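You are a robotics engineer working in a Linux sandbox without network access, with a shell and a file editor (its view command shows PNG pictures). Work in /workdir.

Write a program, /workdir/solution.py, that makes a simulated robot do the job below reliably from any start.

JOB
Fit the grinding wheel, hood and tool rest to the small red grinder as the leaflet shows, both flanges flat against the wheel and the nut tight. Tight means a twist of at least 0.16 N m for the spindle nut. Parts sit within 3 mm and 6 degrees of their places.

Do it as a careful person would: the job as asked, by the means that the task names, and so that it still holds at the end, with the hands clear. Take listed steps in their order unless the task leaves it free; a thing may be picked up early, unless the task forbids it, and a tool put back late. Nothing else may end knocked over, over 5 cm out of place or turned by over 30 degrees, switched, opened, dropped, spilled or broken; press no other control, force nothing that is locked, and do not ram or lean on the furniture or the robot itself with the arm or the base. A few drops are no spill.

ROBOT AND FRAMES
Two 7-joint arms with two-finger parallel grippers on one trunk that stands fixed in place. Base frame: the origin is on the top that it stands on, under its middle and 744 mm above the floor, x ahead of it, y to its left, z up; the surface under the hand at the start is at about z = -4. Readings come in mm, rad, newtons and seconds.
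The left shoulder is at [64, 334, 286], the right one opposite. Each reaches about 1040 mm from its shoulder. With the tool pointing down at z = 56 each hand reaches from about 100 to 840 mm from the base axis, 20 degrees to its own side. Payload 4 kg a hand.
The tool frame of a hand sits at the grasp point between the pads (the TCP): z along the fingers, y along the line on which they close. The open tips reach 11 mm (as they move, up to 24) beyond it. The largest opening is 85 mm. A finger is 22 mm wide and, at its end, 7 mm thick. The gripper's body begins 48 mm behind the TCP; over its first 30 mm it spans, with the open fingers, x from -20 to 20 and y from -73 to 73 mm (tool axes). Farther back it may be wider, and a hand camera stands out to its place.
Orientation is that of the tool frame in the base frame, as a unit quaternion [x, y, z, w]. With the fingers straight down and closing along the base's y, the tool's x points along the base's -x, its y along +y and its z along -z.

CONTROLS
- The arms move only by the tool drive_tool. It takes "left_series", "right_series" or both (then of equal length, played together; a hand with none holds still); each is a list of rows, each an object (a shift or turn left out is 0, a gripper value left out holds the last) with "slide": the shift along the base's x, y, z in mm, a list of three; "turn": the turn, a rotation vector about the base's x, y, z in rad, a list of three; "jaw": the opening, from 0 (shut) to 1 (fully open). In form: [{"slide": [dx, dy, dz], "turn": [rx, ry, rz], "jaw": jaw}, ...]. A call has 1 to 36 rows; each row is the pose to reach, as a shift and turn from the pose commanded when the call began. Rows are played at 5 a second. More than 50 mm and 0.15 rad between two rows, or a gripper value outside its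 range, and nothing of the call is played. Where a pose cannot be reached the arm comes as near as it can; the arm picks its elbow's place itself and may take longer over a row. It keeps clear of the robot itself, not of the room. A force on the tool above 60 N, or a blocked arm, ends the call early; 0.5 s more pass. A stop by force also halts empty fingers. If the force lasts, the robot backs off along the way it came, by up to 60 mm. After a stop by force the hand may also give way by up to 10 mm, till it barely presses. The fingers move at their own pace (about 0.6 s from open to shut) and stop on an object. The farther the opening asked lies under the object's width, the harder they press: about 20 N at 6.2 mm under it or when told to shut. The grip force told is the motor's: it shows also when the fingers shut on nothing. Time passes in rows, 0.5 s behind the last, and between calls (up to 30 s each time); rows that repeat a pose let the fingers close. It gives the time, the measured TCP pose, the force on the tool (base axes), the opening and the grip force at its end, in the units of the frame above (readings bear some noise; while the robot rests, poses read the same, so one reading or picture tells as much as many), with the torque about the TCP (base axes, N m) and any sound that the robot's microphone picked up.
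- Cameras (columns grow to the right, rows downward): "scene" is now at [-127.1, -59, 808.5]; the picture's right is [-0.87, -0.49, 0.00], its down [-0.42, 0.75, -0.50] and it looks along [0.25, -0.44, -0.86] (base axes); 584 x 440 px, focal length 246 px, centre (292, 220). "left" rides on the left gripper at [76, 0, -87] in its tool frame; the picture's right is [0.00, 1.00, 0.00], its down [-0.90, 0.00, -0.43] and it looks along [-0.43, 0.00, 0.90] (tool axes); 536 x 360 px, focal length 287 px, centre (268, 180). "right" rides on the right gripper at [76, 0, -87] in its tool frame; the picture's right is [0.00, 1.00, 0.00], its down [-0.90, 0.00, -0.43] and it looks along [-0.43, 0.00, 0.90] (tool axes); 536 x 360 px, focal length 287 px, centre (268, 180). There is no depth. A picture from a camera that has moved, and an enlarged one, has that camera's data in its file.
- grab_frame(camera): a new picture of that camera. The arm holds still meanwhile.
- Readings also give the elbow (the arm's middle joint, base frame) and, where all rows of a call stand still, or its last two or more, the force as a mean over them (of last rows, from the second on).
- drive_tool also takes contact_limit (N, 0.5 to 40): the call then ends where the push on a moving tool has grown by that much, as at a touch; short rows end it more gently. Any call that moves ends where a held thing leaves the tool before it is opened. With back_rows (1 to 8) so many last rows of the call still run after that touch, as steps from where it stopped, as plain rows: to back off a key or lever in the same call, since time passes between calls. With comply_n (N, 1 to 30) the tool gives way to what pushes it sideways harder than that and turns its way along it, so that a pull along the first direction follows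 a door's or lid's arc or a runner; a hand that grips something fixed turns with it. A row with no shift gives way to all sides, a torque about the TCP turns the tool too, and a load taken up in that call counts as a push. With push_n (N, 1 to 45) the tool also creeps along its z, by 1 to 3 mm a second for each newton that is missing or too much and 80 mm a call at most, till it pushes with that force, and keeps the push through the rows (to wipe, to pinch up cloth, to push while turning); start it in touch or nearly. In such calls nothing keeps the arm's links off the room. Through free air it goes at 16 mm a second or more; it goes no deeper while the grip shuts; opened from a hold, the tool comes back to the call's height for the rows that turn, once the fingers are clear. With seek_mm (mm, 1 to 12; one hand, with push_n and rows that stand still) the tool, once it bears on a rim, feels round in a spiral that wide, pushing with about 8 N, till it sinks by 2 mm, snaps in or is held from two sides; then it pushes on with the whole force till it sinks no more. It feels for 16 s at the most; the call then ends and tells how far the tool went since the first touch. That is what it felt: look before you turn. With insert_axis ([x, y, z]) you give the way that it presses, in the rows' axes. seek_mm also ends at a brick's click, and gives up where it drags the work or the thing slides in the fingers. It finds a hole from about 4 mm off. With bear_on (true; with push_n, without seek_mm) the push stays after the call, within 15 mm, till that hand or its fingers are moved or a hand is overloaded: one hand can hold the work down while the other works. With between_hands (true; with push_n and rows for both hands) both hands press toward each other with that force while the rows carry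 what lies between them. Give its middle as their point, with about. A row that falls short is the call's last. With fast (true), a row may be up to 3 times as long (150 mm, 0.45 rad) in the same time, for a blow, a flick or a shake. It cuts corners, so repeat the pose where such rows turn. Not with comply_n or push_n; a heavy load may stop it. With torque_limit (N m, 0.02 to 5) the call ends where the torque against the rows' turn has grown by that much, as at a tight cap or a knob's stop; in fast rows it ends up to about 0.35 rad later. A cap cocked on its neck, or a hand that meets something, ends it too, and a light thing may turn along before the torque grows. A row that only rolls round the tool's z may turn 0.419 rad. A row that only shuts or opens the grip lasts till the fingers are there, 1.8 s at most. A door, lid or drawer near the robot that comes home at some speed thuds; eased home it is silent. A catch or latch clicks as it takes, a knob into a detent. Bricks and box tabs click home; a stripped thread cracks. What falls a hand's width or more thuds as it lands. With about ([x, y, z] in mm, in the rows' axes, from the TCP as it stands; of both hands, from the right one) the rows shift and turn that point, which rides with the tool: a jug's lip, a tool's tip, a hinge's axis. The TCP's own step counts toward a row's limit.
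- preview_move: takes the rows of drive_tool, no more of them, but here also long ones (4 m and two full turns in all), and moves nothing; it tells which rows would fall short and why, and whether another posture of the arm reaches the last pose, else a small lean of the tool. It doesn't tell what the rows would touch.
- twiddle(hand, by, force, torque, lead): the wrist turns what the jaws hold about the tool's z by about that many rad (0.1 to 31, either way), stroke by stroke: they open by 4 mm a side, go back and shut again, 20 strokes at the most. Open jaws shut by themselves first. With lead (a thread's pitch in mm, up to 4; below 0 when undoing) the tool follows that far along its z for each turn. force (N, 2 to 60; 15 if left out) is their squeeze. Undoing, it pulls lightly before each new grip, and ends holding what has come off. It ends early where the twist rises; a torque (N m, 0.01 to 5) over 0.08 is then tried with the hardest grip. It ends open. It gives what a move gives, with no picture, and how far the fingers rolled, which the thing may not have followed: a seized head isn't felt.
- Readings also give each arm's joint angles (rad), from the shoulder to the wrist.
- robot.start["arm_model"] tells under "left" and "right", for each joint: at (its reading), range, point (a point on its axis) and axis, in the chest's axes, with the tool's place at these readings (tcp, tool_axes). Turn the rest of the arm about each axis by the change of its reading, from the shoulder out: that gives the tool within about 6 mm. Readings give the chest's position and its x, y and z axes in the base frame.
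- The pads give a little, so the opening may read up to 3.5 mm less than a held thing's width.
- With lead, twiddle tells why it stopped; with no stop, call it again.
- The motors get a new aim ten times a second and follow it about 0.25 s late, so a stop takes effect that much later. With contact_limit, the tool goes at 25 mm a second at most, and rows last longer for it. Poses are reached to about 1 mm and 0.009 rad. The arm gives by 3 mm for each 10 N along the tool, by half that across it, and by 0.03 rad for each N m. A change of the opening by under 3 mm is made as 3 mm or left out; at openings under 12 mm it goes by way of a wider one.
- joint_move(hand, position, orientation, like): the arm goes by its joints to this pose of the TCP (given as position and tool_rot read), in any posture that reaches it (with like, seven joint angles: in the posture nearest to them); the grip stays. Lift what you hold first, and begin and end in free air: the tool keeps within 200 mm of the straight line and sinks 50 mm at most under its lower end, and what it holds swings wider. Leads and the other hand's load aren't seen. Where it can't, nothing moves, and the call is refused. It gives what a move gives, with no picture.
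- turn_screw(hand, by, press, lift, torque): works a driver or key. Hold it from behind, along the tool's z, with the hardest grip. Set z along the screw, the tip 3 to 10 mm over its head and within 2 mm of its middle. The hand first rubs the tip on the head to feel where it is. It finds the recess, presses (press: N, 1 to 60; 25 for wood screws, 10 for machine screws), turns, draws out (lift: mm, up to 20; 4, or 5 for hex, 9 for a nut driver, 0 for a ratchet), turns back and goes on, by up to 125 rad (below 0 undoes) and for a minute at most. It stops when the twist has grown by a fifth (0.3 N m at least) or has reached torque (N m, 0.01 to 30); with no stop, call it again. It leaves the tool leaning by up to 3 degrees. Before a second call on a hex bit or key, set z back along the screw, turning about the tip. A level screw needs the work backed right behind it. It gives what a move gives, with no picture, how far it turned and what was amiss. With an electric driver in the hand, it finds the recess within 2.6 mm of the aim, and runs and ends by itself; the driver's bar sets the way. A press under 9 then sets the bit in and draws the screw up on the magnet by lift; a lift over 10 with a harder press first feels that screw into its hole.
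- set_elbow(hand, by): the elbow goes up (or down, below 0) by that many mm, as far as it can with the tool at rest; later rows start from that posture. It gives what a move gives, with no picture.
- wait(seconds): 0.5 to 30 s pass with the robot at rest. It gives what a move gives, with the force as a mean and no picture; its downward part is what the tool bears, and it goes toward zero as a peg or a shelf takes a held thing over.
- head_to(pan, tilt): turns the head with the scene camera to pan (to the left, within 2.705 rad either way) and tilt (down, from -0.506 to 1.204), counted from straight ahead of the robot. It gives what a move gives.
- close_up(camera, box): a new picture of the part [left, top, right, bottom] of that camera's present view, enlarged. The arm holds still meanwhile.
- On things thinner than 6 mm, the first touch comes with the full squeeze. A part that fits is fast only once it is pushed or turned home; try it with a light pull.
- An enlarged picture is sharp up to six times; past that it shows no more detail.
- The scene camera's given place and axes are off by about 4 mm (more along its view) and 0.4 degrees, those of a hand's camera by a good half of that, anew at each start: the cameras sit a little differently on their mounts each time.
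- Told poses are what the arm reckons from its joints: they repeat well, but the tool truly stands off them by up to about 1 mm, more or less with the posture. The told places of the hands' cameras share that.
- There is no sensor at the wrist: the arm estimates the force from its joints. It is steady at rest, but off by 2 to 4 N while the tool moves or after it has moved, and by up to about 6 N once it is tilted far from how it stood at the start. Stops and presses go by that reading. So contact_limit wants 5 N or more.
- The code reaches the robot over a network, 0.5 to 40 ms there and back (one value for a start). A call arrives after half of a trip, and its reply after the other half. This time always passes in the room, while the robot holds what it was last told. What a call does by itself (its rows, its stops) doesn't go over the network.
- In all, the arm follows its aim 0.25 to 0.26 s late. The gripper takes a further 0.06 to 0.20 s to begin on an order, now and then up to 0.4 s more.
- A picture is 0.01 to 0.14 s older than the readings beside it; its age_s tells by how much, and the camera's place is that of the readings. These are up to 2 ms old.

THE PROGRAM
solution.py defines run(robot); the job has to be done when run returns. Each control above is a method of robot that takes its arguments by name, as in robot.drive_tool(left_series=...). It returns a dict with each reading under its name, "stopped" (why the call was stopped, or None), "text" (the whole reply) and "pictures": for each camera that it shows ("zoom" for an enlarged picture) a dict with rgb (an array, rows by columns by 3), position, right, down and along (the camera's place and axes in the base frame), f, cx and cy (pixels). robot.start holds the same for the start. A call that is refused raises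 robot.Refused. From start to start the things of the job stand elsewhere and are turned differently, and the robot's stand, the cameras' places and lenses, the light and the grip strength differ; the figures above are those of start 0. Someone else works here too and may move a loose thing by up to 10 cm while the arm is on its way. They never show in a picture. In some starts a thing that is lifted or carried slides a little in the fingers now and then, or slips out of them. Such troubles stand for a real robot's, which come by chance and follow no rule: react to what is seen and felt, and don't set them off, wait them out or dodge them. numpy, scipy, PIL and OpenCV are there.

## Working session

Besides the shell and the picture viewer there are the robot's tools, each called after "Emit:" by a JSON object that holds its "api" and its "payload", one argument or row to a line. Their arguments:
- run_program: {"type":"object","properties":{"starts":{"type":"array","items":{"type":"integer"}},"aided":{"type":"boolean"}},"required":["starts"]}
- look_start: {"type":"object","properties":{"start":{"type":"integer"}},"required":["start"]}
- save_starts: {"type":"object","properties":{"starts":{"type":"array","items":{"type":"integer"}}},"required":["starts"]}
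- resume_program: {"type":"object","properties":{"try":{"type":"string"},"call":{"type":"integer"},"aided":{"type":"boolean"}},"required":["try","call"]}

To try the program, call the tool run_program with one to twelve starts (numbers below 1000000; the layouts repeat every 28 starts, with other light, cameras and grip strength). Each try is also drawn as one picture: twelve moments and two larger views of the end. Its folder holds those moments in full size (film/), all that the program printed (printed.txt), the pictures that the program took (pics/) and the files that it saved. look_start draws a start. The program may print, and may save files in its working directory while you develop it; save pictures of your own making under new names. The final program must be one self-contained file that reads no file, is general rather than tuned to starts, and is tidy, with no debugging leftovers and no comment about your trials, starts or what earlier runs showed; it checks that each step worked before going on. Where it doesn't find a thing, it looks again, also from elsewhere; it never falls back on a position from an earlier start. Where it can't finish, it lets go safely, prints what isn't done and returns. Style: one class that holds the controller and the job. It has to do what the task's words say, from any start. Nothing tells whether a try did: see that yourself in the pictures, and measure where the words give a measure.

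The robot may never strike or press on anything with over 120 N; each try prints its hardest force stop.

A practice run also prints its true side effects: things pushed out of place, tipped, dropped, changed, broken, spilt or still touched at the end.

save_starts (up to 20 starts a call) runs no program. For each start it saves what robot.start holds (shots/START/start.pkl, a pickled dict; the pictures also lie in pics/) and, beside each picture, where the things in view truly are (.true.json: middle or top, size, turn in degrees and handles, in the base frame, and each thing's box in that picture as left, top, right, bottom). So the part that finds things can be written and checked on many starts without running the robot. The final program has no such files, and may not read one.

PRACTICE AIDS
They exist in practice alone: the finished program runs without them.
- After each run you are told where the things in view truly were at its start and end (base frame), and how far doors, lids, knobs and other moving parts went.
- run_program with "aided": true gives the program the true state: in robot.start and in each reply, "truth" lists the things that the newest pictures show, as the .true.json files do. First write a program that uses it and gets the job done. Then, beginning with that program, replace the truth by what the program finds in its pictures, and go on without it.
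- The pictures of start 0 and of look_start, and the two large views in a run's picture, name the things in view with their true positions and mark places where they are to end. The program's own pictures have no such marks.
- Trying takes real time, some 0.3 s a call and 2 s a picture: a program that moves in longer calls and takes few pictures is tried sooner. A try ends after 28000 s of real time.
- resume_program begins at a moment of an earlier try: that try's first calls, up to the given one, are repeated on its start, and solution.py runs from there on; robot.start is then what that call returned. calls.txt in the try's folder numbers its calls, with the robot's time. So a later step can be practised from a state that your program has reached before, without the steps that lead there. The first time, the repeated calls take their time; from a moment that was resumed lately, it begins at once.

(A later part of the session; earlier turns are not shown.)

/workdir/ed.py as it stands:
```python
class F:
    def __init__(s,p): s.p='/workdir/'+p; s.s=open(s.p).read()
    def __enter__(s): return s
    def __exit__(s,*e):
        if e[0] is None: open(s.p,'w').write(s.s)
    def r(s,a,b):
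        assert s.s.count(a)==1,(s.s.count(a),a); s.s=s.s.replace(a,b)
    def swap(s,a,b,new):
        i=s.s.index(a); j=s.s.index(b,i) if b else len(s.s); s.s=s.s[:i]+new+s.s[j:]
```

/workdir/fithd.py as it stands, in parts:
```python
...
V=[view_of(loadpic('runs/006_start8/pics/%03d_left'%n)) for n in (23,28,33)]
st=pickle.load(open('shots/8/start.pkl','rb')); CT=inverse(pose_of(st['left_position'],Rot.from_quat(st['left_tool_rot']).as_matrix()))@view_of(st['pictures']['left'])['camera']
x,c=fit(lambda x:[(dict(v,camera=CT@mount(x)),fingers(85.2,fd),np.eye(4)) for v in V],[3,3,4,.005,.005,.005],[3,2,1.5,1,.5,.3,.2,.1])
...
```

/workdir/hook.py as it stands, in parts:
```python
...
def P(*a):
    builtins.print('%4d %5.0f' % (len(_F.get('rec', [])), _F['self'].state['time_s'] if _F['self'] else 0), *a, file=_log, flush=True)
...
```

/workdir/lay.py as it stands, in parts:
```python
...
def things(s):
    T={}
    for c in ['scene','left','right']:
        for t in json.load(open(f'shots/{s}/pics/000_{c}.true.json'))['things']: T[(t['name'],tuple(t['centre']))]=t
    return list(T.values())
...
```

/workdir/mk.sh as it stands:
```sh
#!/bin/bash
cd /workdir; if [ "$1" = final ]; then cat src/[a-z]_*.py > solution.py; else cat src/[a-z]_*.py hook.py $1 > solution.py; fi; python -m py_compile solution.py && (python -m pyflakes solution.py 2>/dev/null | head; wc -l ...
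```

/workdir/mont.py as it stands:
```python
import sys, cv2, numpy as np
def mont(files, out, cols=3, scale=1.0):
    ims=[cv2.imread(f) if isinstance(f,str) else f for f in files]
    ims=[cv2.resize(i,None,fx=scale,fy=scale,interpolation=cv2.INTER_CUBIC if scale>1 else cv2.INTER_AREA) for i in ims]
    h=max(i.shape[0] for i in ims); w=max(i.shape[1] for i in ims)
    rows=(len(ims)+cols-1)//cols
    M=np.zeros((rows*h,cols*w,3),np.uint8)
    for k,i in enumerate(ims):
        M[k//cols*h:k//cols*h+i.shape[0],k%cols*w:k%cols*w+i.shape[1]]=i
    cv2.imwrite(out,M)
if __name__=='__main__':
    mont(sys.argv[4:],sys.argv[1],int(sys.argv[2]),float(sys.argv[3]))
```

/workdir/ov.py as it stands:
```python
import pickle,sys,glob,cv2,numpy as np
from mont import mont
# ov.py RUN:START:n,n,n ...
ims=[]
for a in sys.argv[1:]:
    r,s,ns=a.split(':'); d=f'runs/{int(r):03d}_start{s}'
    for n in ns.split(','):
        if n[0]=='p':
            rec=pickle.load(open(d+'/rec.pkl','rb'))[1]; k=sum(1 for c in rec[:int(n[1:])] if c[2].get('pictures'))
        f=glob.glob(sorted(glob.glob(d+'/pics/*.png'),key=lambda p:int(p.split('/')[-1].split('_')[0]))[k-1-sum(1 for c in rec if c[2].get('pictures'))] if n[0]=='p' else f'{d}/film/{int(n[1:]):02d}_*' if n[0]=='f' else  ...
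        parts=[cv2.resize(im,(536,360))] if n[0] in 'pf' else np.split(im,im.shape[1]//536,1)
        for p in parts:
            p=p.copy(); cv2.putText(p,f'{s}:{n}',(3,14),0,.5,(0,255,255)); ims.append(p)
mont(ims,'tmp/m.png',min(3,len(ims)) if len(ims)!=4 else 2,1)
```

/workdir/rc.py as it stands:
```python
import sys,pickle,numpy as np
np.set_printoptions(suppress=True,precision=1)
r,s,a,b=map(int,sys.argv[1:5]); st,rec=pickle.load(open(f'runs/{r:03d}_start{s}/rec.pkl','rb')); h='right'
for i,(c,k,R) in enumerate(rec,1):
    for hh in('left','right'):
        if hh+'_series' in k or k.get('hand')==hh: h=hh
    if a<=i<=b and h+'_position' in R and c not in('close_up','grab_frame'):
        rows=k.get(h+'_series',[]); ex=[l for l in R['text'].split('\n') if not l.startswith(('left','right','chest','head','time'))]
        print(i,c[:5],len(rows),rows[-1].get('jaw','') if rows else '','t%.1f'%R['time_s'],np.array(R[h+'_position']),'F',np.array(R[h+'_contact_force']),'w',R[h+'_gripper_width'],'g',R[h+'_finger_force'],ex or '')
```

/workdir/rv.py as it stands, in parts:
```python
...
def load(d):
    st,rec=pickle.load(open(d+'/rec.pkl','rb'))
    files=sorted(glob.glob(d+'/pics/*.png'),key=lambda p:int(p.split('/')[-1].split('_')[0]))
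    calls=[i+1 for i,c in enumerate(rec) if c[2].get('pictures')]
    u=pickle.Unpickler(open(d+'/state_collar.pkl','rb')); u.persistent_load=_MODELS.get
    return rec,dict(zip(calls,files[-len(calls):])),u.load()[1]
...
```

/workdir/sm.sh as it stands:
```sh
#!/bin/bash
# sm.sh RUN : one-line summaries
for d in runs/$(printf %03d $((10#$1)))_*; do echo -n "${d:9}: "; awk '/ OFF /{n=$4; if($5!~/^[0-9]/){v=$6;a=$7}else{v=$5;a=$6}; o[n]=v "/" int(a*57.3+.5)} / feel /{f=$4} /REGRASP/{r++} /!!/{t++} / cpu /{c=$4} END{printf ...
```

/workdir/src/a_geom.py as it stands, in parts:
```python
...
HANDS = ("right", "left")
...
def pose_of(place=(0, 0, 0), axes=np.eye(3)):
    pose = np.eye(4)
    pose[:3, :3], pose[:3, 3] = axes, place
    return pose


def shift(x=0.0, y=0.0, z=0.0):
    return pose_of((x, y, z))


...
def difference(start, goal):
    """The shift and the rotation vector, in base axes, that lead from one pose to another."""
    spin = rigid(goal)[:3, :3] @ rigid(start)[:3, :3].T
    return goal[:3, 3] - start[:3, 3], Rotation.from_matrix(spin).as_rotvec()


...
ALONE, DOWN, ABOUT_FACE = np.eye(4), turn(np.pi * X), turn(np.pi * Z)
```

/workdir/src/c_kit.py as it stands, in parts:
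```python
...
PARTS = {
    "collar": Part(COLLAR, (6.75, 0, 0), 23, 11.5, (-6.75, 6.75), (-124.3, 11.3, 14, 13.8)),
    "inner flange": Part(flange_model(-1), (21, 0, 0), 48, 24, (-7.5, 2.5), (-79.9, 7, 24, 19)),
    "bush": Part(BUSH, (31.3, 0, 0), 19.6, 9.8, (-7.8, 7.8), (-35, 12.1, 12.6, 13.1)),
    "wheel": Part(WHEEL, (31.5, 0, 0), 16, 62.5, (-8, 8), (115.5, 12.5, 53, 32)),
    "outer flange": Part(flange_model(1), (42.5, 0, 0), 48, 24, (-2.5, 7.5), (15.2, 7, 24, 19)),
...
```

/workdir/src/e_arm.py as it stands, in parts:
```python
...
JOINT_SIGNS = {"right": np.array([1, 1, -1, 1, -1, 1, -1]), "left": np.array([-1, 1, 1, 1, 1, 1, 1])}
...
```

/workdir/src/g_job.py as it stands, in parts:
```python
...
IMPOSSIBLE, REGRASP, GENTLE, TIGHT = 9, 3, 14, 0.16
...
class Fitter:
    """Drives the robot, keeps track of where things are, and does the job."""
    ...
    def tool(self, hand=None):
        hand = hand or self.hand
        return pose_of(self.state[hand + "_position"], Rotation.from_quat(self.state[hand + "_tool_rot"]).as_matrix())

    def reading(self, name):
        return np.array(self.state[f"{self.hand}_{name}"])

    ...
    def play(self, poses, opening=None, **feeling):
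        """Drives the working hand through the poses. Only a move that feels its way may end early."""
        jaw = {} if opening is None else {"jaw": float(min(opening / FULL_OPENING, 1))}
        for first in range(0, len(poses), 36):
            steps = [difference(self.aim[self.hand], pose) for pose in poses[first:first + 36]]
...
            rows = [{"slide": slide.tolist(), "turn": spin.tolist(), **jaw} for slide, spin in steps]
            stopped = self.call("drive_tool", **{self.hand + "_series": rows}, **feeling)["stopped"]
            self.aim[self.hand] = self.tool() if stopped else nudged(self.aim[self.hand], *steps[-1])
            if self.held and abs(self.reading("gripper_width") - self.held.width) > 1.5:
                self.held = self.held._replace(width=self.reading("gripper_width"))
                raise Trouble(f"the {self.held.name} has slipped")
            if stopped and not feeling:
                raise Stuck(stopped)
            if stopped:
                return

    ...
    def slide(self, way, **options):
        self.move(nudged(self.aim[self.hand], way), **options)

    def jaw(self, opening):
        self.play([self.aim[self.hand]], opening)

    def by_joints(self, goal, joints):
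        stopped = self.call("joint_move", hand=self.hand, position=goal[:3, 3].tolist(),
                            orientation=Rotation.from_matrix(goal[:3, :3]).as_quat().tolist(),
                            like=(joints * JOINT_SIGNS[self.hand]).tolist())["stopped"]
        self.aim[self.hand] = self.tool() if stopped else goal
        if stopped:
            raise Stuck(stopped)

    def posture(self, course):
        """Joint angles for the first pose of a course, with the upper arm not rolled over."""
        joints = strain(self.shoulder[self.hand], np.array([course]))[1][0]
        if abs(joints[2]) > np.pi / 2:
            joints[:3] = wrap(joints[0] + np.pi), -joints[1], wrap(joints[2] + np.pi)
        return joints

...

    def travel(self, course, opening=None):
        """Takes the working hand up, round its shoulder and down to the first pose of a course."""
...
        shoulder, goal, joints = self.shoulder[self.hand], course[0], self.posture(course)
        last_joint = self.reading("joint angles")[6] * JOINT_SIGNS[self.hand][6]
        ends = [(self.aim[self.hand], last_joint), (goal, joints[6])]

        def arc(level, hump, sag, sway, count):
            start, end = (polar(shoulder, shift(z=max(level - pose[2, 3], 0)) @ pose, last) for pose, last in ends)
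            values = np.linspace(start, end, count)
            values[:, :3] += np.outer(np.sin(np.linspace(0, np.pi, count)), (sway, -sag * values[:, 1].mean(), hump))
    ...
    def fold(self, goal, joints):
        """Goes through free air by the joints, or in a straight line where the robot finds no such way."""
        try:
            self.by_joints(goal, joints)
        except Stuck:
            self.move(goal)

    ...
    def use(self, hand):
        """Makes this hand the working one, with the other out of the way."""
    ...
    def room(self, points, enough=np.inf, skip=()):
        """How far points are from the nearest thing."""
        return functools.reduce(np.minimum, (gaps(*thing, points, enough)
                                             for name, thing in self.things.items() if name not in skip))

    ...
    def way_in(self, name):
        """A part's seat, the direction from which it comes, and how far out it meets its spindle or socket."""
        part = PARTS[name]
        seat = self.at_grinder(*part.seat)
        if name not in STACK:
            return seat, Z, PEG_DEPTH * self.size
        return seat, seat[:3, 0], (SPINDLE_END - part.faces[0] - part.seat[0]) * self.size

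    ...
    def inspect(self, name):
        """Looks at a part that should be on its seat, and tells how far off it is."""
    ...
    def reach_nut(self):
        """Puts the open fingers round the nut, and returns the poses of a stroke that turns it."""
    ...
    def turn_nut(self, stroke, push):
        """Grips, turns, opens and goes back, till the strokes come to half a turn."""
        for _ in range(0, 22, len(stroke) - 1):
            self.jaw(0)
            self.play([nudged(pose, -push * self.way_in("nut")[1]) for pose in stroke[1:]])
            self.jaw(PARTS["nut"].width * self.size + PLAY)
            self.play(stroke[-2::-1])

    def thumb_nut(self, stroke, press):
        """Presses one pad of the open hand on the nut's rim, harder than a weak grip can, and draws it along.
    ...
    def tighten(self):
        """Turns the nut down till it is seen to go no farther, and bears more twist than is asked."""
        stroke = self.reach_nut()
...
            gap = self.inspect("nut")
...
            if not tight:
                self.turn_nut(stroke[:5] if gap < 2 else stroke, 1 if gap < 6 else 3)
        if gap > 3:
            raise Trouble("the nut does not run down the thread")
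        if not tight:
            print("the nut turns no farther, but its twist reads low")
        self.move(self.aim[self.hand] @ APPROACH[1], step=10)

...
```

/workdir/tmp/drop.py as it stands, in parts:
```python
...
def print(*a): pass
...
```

```bash
cd /workdir && python - <<'EOF'
from ed import F
with F('src/g_job.py') as f:
    f.r('''            steps = [difference(self.aim[self.hand], pose) for pose in poses[first:first + 36]]
''','''            steps = [difference(self.aim[self.hand], pose) for pose in poses[first:first + 36]]
            steps = [(slide.round(1), spin.round(3)) for slide, spin in steps]  # the robot takes them no finer
''')
    f.r('''    def travel(self, course, opening=None):
        """Takes the working hand up, round its shoulder and down to the first pose of a course."""
''','''    def right_wrist(self):
        """Turns a wrist that has bent backward over to its usual side, in free air."""
        if self.reading("joint angles")[5] < 0:
            self.slide(max(250 - self.tool()[2, 3], 0) * Z, step=GENTLE)
            self.fold(self.aim[self.hand], self.posture([self.aim[self.hand]]))

    def travel(self, course, opening=None):
        """Takes the working hand up, round its shoulder and down to the first pose of a course."""
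        self.right_wrist()
''')
    f.swap('''        stroke = self.reach_nut()
        gap, stalls''','''        if gap > 3:''','''        stroke = self.reach_nut()
        way, least, stalls, presses, tight = self.way_in("nut")[1], np.inf, 0, [30, 34, 38, 40, 40], False
        while presses and not tight and stalls < 6:
            gap = self.inspect("nut")
            out = self.things["nut"][1][:3, 3] @ way
            stalls, least = (0, out) if out < least - 0.35 else (stalls + 1, least)
            tight = stalls and gap < 3 and self.thumb_nut(stroke, presses.pop(0)) > 1.4 * TIGHT
            if not tight:
                self.turn_nut(stroke[:5] if gap < 2 else stroke, 1 if gap < 6 else 3)
''')
EOF
sed -n '/def tighten/,/APPROACH/p' src/g_job.py
cat > tmp/flip.py <<'EOF'

_sv = Fitter.survey
def _sv2(self):
    _sv(self)
    self.use('left')
    pose = pose_of([78.1, -220.6, 200], Rotation.from_quat(%s).as_matrix())
    self.travel([shift(z=60) @ pose])
    self.by_joints(pose, np.array([0.7, 1., -0.8, 2., -0.2, -0.1, 1.2]) * JOINT_SIGNS['left'])
    P('STAGED', self.reading('joint angles'))
    self.travel([shift(300, 100, 300) @ DOWN])
    P('STAGED', self.reading('joint angles'))
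def _sv3(self):
    (_sv2 if _F.get('flip') else _sv)(self)
Fitter.survey = _sv3
_run2 = _run
def _run(robot):
    _F['flip'] = any(t['name'] == 'grinding wheel' and abs(t['centre'][1] + 178) < 2 for t in robot.start.get('truth', []))
    _run2(robot)
EOF
python - <<'EOF'
import pickle
st,rec=pickle.load(open('runs/058_start74/rec.pkl','rb'))
s=open('tmp/flip.py').read().replace('%s',str(rec[379][2]['left_tool_rot'])); open('tmp/flip.py','w').write(s)
EOF
./mk.sh tmp/flip.py
```

```text
    def tighten(self):
        """Turns the nut down till it is seen to go no farther, and bears more twist than is asked."""
        stroke = self.reach_nut()
        way, least, stalls, presses, tight = self.way_in("nut")[1], np.inf, 0, [30, 34, 38, 40, 40], False
        while presses and not tight and stalls < 6:
            gap = self.inspect("nut")
            out = self.things["nut"][1][:3, 3] @ way
            stalls, least = (0, out) if out < least - 0.35 else (stalls + 1, least)
            tight = stalls and gap < 3 and self.thumb_nut(stroke, presses.pop(0)) > 1.4 * TIGHT
            if not tight:
                self.turn_nut(stroke[:5] if gap < 2 else stroke, 1 if gap < 6 else 3)
        if gap > 3:
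            raise Trouble("the nut does not run down the thread")
        if not tight:
            print("the nut turns no farther, but its twist reads low")
        self.move(self.aim[self.hand] @ APPROACH[1], step=10)
1936 solution.py
```

Emit:
{"api": "run_program", "payload": {
  "starts": [74,76,82,93],
  "aided": true
}}

```text
start 74: the program ran to its end; ended at 1185 s after 744 calls; force stops 0; side effects: none; picture: runs/059_start74/film.png
truly, at the start (base frame, mm): spacer collar middle [209.0, 54.0, 18.0], turned 3.0 degrees; wheel flange middle [211.0, 13.0, 30.0], turned -177.0 degrees; grinding wheel middle [222.0, -178.0, 67.0], turned 3.0 degrees; wheel flange middle [217.0, -84.0, 30.0], turned 3.0 degrees; tool rest middle [328.0, 469.0, 26.0], turned -129.0 degrees; wheel hood middle [132.0, 542.0, 67.0], turned -104.0 degrees; spindle nut middle [219.0, -125.0, 23.0], turned 3.0 degrees; leaflet middle [493.0, 175.0, 131.0], turned -97.0 degrees; burnt clutch shoe middle [367.0, 656.0, 8.0], turned -87.0 degrees; burnt clutch shoe middle [373.0, 730.0, 14.0], turned -4.0 degrees; wheel rack middle [216.0, -67.0, 13.0], turned -87.0 degrees; relined clutch shoe middle [223.0, 664.0, 7.0], turned -98.0 degrees; peg holder middle [177.0, 476.0, 14.0], turned -104.0 degrees
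truly, at the end (base frame, mm): spacer collar middle [230.0, 150.0, 94.0], turned -4.0 degrees; grinding wheel middle [228.0, 126.0, 93.0], turned -4.0 degrees; wheel flange middle [227.0, 114.0, 94.0], turned -4.0 degrees; tool rest middle [149.0, 131.0, 70.0], turned -94.0 degrees; wheel hood middle [248.0, 125.0, 101.0], turned -94.0 degrees; spindle nut middle [226.0, 102.0, 95.0], turned -4.0 degrees; leaflet middle [493.0, 175.0, 131.0], turned -97.0 degrees; wheel rack middle [216.0, -67.0, 13.0], turned -87.0 degrees
the hood has slipped
the hood is not where it should be
the fingers do not get round the hood
the fingers do not get round the hood
the fingers do not get round the hood

start 76: the program ran to its end; ended at 734 s after 512 calls; force stops 0; side effects: none; picture: runs/059_start76/film.png
truly, at the start (base frame, mm): spacer collar middle [555.0, -459.0, 14.0], turned 46.0 degrees; wheel flange middle [584.0, -488.0, 26.0], turned -134.0 degrees; reducing bush middle [616.0, -519.0, 12.0], turned 46.0 degrees; grinding wheel middle [719.0, -619.0, 62.0], turned 46.0 degrees; wheel flange middle [652.0, -554.0, 26.0], turned 46.0 degrees; tool rest middle [369.0, -161.0, 22.0], turned -83.0 degrees; wheel hood middle [129.0, -163.0, 62.0], turned -35.0 degrees; spindle nut middle [681.0, -583.0, 19.0], turned 46.0 degrees; burnt clutch shoe middle [252.0, 70.0, 3.0], turned -45.0 degrees; peg holder middle [205.0, -145.0, 10.0], turned -35.0 degrees; relined clutch shoe middle [140.0, -21.0, 3.0], turned -56.0 degrees; burnt clutch shoe middle [207.0, 128.0, 10.0], turned 38.0 degrees; relined clutch shoe middle [93.0, 38.0, 3.0], turned -47.0 degrees
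truly, at the end (base frame, mm): spacer collar middle [488.0, -397.0, 89.0], turned 38.0 degrees; wheel flange middle [495.0, -406.0, 89.0], turned -142.0 degrees; reducing bush middle [503.0, -416.0, 88.0], turned 38.0 degrees; grinding wheel middle [503.0, -416.0, 88.0], turned 38.0 degrees; wheel flange middle [511.0, -426.0, 89.0], turned 38.0 degrees; tool rest middle [442.0, -464.0, 65.0], turned -52.0 degrees; wheel hood middle [519.0, -404.0, 95.0], turned -52.0 degrees; spindle nut middle [518.0, -435.0, 89.0], turned -142.0 degrees; wheel rack middle [641.0, -542.0, 9.0], turned -44.0 degrees; leaflet middle [771.0, -284.0, 118.0], turned -39.0 degrees

start 82: the program ran to its end; ended at 697 s after 499 calls; force stops 0; side effects: none; picture: runs/059_start82/film.png
truly, at the start (base frame, mm): wheel flange middle [231.0, -32.0, 30.0], turned 175.0 degrees; grinding wheel middle [214.0, -219.0, 67.0], turned -5.0 degrees; wheel flange middle [223.0, -126.0, 30.0], turned -5.0 degrees; tool rest middle [261.0, 415.0, 26.0], turned 12.0 degrees; spindle nut middle [219.0, -167.0, 23.0], turned -5.0 degrees; leaflet middle [526.0, 50.0, 122.0], turned -87.0 degrees; wheel rack middle [224.0, -110.0, 13.0], turned -95.0 degrees; peg holder middle [249.0, 536.0, 14.0], turned -60.0 degrees; burnt clutch shoe middle [362.0, 670.0, 8.0], turned -86.0 degrees
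truly, at the end (base frame, mm): spacer collar middle [230.0, 164.0, 93.0], turned -3.0 degrees; grinding wheel middle [229.0, 140.0, 92.0], turned -4.0 degrees; wheel flange middle [228.0, 128.0, 93.0], turned -4.0 degrees; tool rest middle [152.0, 144.0, 69.0], turned -93.0 degrees; wheel hood middle [249.0, 140.0, 100.0], turned -93.0 degrees; spindle nut middle [228.0, 117.0, 93.0], turned 177.0 degrees; leaflet middle [526.0, 50.0, 122.0], turned -87.0 degrees; wheel rack middle [224.0, -110.0, 13.0], turned -95.0 degrees

start 93: the program ran to its end; ended at 888 s after 644 calls; force stops 0; side effects: none; picture: runs/059_start93/film.png
truly, at the start (base frame, mm): spacer collar middle [208.0, 0.0, 15.0], turned -28.0 degrees; wheel flange middle [189.0, -35.0, 27.0], turned 152.0 degrees; reducing bush middle [168.0, -75.0, 14.0], turned -28.0 degrees; grinding wheel middle [103.0, -200.0, 63.0], turned -28.0 degrees; wheel flange middle [145.0, -119.0, 27.0], turned -28.0 degrees; tool rest middle [566.0, 298.0, 23.0], turned 112.0 degrees; wheel hood middle [499.0, 482.0, 63.0], turned -159.0 degrees; spindle nut middle [127.0, -154.0, 20.0], turned -28.0 degrees; leaflet middle [547.0, 23.0, 118.0], turned -122.0 degrees; wheel rack middle [153.0, -104.0, 10.0], turned -118.0 degrees
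truly, at the end (base frame, mm): spacer collar middle [292.0, 135.0, 89.0], turned -41.0 degrees; grinding wheel middle [277.0, 117.0, 88.0], turned -42.0 degrees; wheel flange middle [269.0, 107.0, 89.0], turned -42.0 degrees; tool rest middle [218.0, 167.0, 65.0], turned -131.0 degrees; wheel hood middle [292.0, 104.0, 96.0], turned -131.0 degrees; spindle nut middle [261.0, 99.0, 90.0], turned 139.0 degrees; leaflet middle [547.0, 23.0, 118.0], turned -122.0 degrees; wheel rack middle [153.0, -104.0, 10.0], turned -118.0 degrees; peg holder middle [471.0, 409.0, 11.0], turned -159.0 degrees
the outer flange has slipped
```

```bash
cd /workdir && cat > th.sh <<'EOF'
#!/bin/bash
grep THUMB runs/$(printf %03d $((10#$1)))*/log.txt | sed 's/  */ /g; s/runs.[0-9]*_start//; s/.log.txt//' | awk -F'[][]' '{print $1, "["$4"]", "["$(NF-7)"]", "["$(NF-5)"]"}'
EOF
chmod +x th.sh; ./th.sh 59; grep -B3 STAGED runs/059_start74/log.txt | sed 's/  */ /g' | cut -c1-170; grep -h "leant\|crack\|thud" runs/059*/log.txt | cut -c1-150; ./sm.sh 59 | grep -v TWISTS
```

```text
74: 489 643 THUMB 0.30 press 30  [0 0 0] [ 4 32 -4] [ 6 31 17]
76: 399 577 THUMB 0.11 press 30  [-1 -1 -2] [-7 30 -6] [-2 28 5]
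76: 451 649 THUMB 0.24 press 34  [ 0 -2 -3] [-6 33 -6] [ 2 29 12]
82: 437 613 THUMB 0.28 press 30  [-1 -2 -1] [ 4 29 -2] [ 7 25 15]
93: 582 790 THUMB 0.24 press 30  [ 0 2 -2] [ 2 36 -7] [ 6 32 13]
 92 128 note rack [216.6 -67.4 -2.7] y-87.3 t0.0 k0.971 ERR [ 0.6 -0.4 -0.1] true [216.0, -67.0, 13.0] yaw -87.0 tilt 0
 96 139 travel left [ 78.1 -220.6 260. ] tilt 0.76 [-0.4 0.8 -1.4 1.9 0.9 0.5 0. ] plan [-1.2 0.3 0. 1.9 -1.1 0.6 1.8]
 97 143 jm left _sv2 [ 78.1 -220.6 200. ] [-0.7 1. -0.8 2. -0.2 -0.1 1.2] [-0.6 0.7 -0.9 2. -0.1 0.2 1. ]
 97 143 STAGED [ 0.6 0.7 -0.9 2. -0.1 0.2 1. ]
 101 152 travel left [300. 100. 300.] tilt 0.00 [-1.2 0.1 0.5 1.8 -0. 1.3 -0.7] plan [-0.8 0.1 0. 1.8 -0. 1.3 -0.8]
 101 152 STAGED [ 1.2 0.1 0.5 1.8 -0. 1.3 -0.7]
start74: feel 0.2 inn 0.3/0 nut 0.8/0 whe 0.7/0 bus 0.9/0 hoo 3.9/1 out 1.4/0 too 1.1/0 col 0.4/1 regr 7 tr 5 cpu 244
start76: feel -0.3 inn 0.6/0 nut 0.7/1 whe 1.1/0 bus 0.6/0 hoo 2.1/1 out 0.2/0 too 0.9/0 col 0.9/1 regr 0 tr 0 cpu 65
start82: feel -0.1 inn 0.3/0 nut 0.6/0 whe 0.5/0 bus 0.7/1 hoo 3.2/1 out 0.3/0 too 1.0/1 col 0.2/0 regr 0 tr 0 cpu 58
start93: feel -1.1 inn 1.8/1 nut 0.3/0 whe 4.9/1 bus 1.5/1 hoo 3.8/1 out 0.3/0 too 0.7/0 col 0.1/0 regr 0 tr 1 cpu 76
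```

```bash
cd /workdir && grep -E "PLAN hood|!!|note hood|stopped" runs/059_start74/log.txt | awk '$1>490' | sed 's/  */ /g; s/k[01]\.[0-9]*//; s/text drive_tool.*/STOP/' | cut -c1-165
```

```text
 492 645 PLAN hood left final w12 c0.9 tips [ 0. 84.6 1.4] z [ 0. -0.3 -1. ] x [ 0. 1. -0.3] tilts 13 15
 506 667 STOP
 506 667 !! travel the hood has slipped 
 522 697 note hood [198.5 436.7 19.3] y130.6 t88.8  ERR [-1.4 -0.5 -2. ] true [203.0, 413.0, 19.0] yaw 117.0 tilt 90
 522 697 PLAN hood left REGRASP [232. 401.2 12.9] y-45.0 t90.0  w12 c2.2 tips [ 4.3 80.1 -21.8] z [0.9 0. 0.5] x [ 0.5 0. -0.9] tilts 32 30
 539 747 STOP
 542 750 PLAN hood left REGRASP [ 54.2 -134.7 12.9] y-45.0 t90.0  w12 c1.7 tips [ 10.6 80.1 -27.1] z [ 1. -0. -0.3] x [0.3 0. 1. ] tilts 15 15
 547 769 !! sight the hood is not where it should be 
 563 796 note hood [202.4 422.6 13.8] y-66.1 t84.0  ERR [-1.1 2.4 -0.3] true [228.0, 421.0, 15.0] yaw -79.0 tilt 85
 563 796 PLAN hood left REGRASP [ 50.5 454.8 12.9] y-45.0 t90.0  w12 c1.9 tips [ 9.1 80.1 -15.6] z [1. 0. 0.3] x [ 0.3 0. -1. ] tilts 21 15
 582 840 PLAN hood left REGRASP [ 66.3 470.8 -13.8] y-135.0 t44.0  w20 c4.5 tips [-11. -17.5 59.5] z [ 0.7 -0.7 -0.2] x [0.7 0.7 0.2] tilts 45 54
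 591 862 !! take the fingers do not get round the hood 
 609 895 note hood [ 50.2 453.2 11.2] y15.9 t88.9  ERR [-2.2 -1.3 -0.9] true [75.0, 464.0, 13.0] yaw -26.0 tilt 90
 609 895 PLAN hood left REGRASP [ 66.3 470.8 -13.8] y-135.0 t44.0  w20 c5.5 tips [-11. -17.5 59.5] z [ 0.7 -0.7 -0.2] x [-0.7 -0.7 -0.2] tilts 43 54
 618 921 !! take the fingers do not get round the hood 
 635 951 note hood [ 50.7 456.2 10.6] y17.5 t89.0  ERR [-1.7 1.7 -1.5] true [75.0, 464.0, 13.0] yaw -26.0 tilt 90
 635 951 PLAN hood left REGRASP [ 66.3 470.8 -13.8] y-135.0 t44.0  w20 c4.5 tips [-11. -17.5 59.5] z [ 0.7 -0.7 -0.2] x [0.7 0.7 0.2] tilts 43 54
 644 977 !! take the fingers do not get round the hood 
 662 1011 note hood [ 50.3 453.3 11.1] y15.5 t88.9  ERR [-2.1 -1.2 -1. ] true [75.0, 464.0, 13.0] yaw -26.0 tilt 90
 662 1011 PLAN hood left REGRASP [ 66.3 470.8 -13.8] y-135.0 t44.0  w20 c5.5 tips [-11. -17.5 59.5] z [ 0.7 -0.7 -0.2] x [-0.7 -0.7 -0.2] tilts 43 54
 679 1064 STOP
 682 1068 PLAN hood left final w31 c2.1 tips [-0. 30.6 40.8] z [ 0. -0.4 -0.9] x [ 0. 0.9 -0.4] tilts 20 23
 709 1120 note hood [228.5 126.5 94.4] y-94.2 t0.0  ERR [ 3. -0.1 2.8] true [248.0, 125.0, 101.0] yaw -94.0 tilt 2
 744 1185 note hood [229.3 125.3 94.4] y-94.2 t0.0  ERR [ 3.9 -1.3 2.8] true [248.0, 125.0, 101.0] yaw -94.0 tilt 2
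```

```bash
cd /workdir && for n in 591 618 644 671; do python rc.py 59 74 $((n-1)) $((n+1)) | cut -c1-120; done; python - <<'EOF'
import pickle,numpy as np
st,rec=pickle.load(open('runs/059_start74/rec.pkl','rb'))
for n in (591,618,644,671):
    print(rec[n-1][1]['left_series'], np.round(np.subtract(rec[n-1][2]['left_position'],rec[n-2][2]['left_position']),1), rec[n-1][2]['left_joint angles'])
EOF
python ov.py 59:74:p589,p616,p669
```

```text
590 drive 1 0.3517633056244885 t860.1 [123.2 426.2  73.1] F [ 0.   1.4 -2. ] w 30.0 g 0.0 
591 drive 2  t862.2 [ 99.5 412.4  45.4] F [-0.3  0.3 -1.9] w 29.6 g 0.0 
592 drive 1  t862.9 [102.4 414.3  49.1] F [-0.8  0.3 -1.5] w 30.0 g 0.0 
617 drive 1 0.3517633056244885 t918.5 [121.2 427.6  73.2] F [-1.1  0.6 -0.6] w 30.3 g 0.1 
618 drive 2  t920.6 [ 99.  411.9  44.9] F [-0.9  0.3 -2.1] w 30.3 g 0.0 
619 drive 1  t921.3 [101.8 414.5  49.3] F [-0.5  0.6 -2.7] w 30.3 g 0.0 
643 drive 1 0.3517633056244885 t974.7 [123.2 427.   73.5] F [ 0.   0.9 -2.6] w 30.0 g 0.1 
644 drive 2  t976.8 [ 99.5 411.9  45.4] F [-0.1  1.  -0.6] w 30.0 g 0.0 
645 drive 1  t977.5 [102.6 414.2  49.9] F [-0.3  0.1 -1.8] w 30.0 g 0.1 
670 drive 1 0.3517633056244885 t1034.8 [121.9 427.2  72.6] F [ 0.8  0.8 -2.5] w 30.3 g 0.0 
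671 drive 2  t1038.8 [ 96.6 410.6  40.4] F [ 1.5  0.3 -1.7] w 30.3 g 0.1 
672 drive 1 0.0 t1039.7 [ 96.6 410.6  40.3] F [ 1.   0.3 -1.5] w 17.0 g 22.9 
[{'slide': [-13.4, -8.3, -16.1], 'turn': [0.0, 0.0, -0.0]}, {'slide': [-26.7, -16.6, -32.1], 'turn': [0.0, 0.0, -0.0]}] [-23.7 -13.8 -27.7] [-0.641, 0.792, 0.124, 2.36, 0.073, 0.754, 0.127]
[{'slide': [-13.0, -8.6, -16.2], 'turn': [0.0, 0.0, 0.0]}, {'slide': [-25.9, -17.2, -32.5], 'turn': [0.0, 0.0, 0.0]}] [-22.2 -15.7 -28.3] [-0.485, 0.806, 0.351, 2.377, -0.115, 0.745, -2.747]
[{'slide': [-13.2, -8.4, -16.1], 'turn': [0.0, -0.0, -0.0]}, {'slide': [-26.4, -16.8, -32.3], 'turn': [0.0, -0.0, -0.0]}] [-23.7 -15.1 -28.1] [-0.693, 0.791, 0.061, 2.358, 0.119, 0.761, 0.073]
[{'slide': [-12.9, -8.6, -16.3], 'turn': [0.0, -0.0, 0.0]}, {'slide': [-25.9, -17.2, -32.5], 'turn': [0.0, -0.0, 0.0]}] [-25.3 -16.6 -32.2] [-0.049, 1.101, 1.03, 2.395, -0.649, 0.984, -1.981]
```

View /workdir/tmp/m.png

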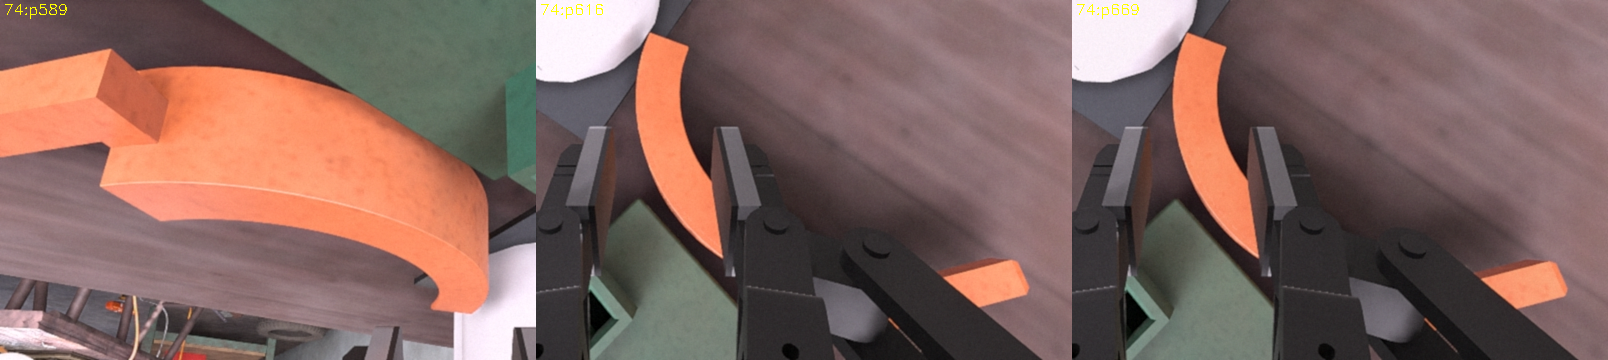

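```bash
cd /workdir && python - <<'EOF'
from ed import F
with F('src/g_job.py') as f:
    f.r('''        free = np.minimum(bare[:, 3], self.room(places + 10 * Z, skip=("bench", name)))
''','''        free = np.min([bare[:, 3], self.room(places + 10 * Z, skip=("bench", name)),
                       self.room(places + 10 * Z, skip=self.things.keys() - {"trunk", *HANDS}) - 35], 0)
''')
EOF
cat > tmp/drops.py <<'EOF'

_rng = np.random.default_rng(int(time.time() * 1000) % 100000)
_D = {'left': None, 'todo': list(_rng.choice(list(PARTS), 3))}
_grip = Fitter.grip
def _grip2(self, width):
    name = sys._getframe(1).f_locals['name']; _D['left'] = None
    if name in _D['todo']:
        _D['todo'].remove(name); _D['left'] = int(_rng.choice([_rng.integers(2, 8), _rng.integers(5, 30)]))
    return _grip(self, width)
Fitter.grip = _grip2
_play = Fitter.play
def _play2(self, poses, opening=None, **feeling):
    if self.held and _D['left'] is not None and not feeling:
        if _D['left'] < len(poses):
            k, _D['left'] = _D['left'], None
            _play(self, poses[:k + 1]); held, self.held = self.held, None
            P('DROP', held.name, self.tool()[:3, 3]); self.jaw(held.width + 4); self.held = held; self.jaw(0)
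        else: _D['left'] -= len(poses)
    return _play(self, poses, opening, **feeling)
Fitter.play = _play2
_mh = Fitter.measure_held
def _mh2(self): _D['left'] = None; return _mh(self)
Fitter.measure_held = _mh2
print = lambda *a: (P('PRINT', *a), builtins.print(*a) if 'not fitted' in str(a[0]) or 'twist' in str(a[0]) else 0)
EOF
python - <<'EOF'
s=open('tmp/flip.py').read()
a=s.index("    self.by_joints"); b=s.index("    P('STAGED'")
s=s[:a]+"""    self.by_joints(pose, np.array([0.7, 1., -0.8, 2., -0.2, -0.1, 1.2]) * JOINT_SIGNS['left'])
    self.slide(-130 * Z)
"""+s[b:]
open('tmp/flip.py','w').write(s)
EOF
cat tmp/drops.py tmp/flip.py > tmp/both.py; ./mk.sh tmp/both.py; cp -r src old/src_ctx10
```

```text
1962 solution.py
```

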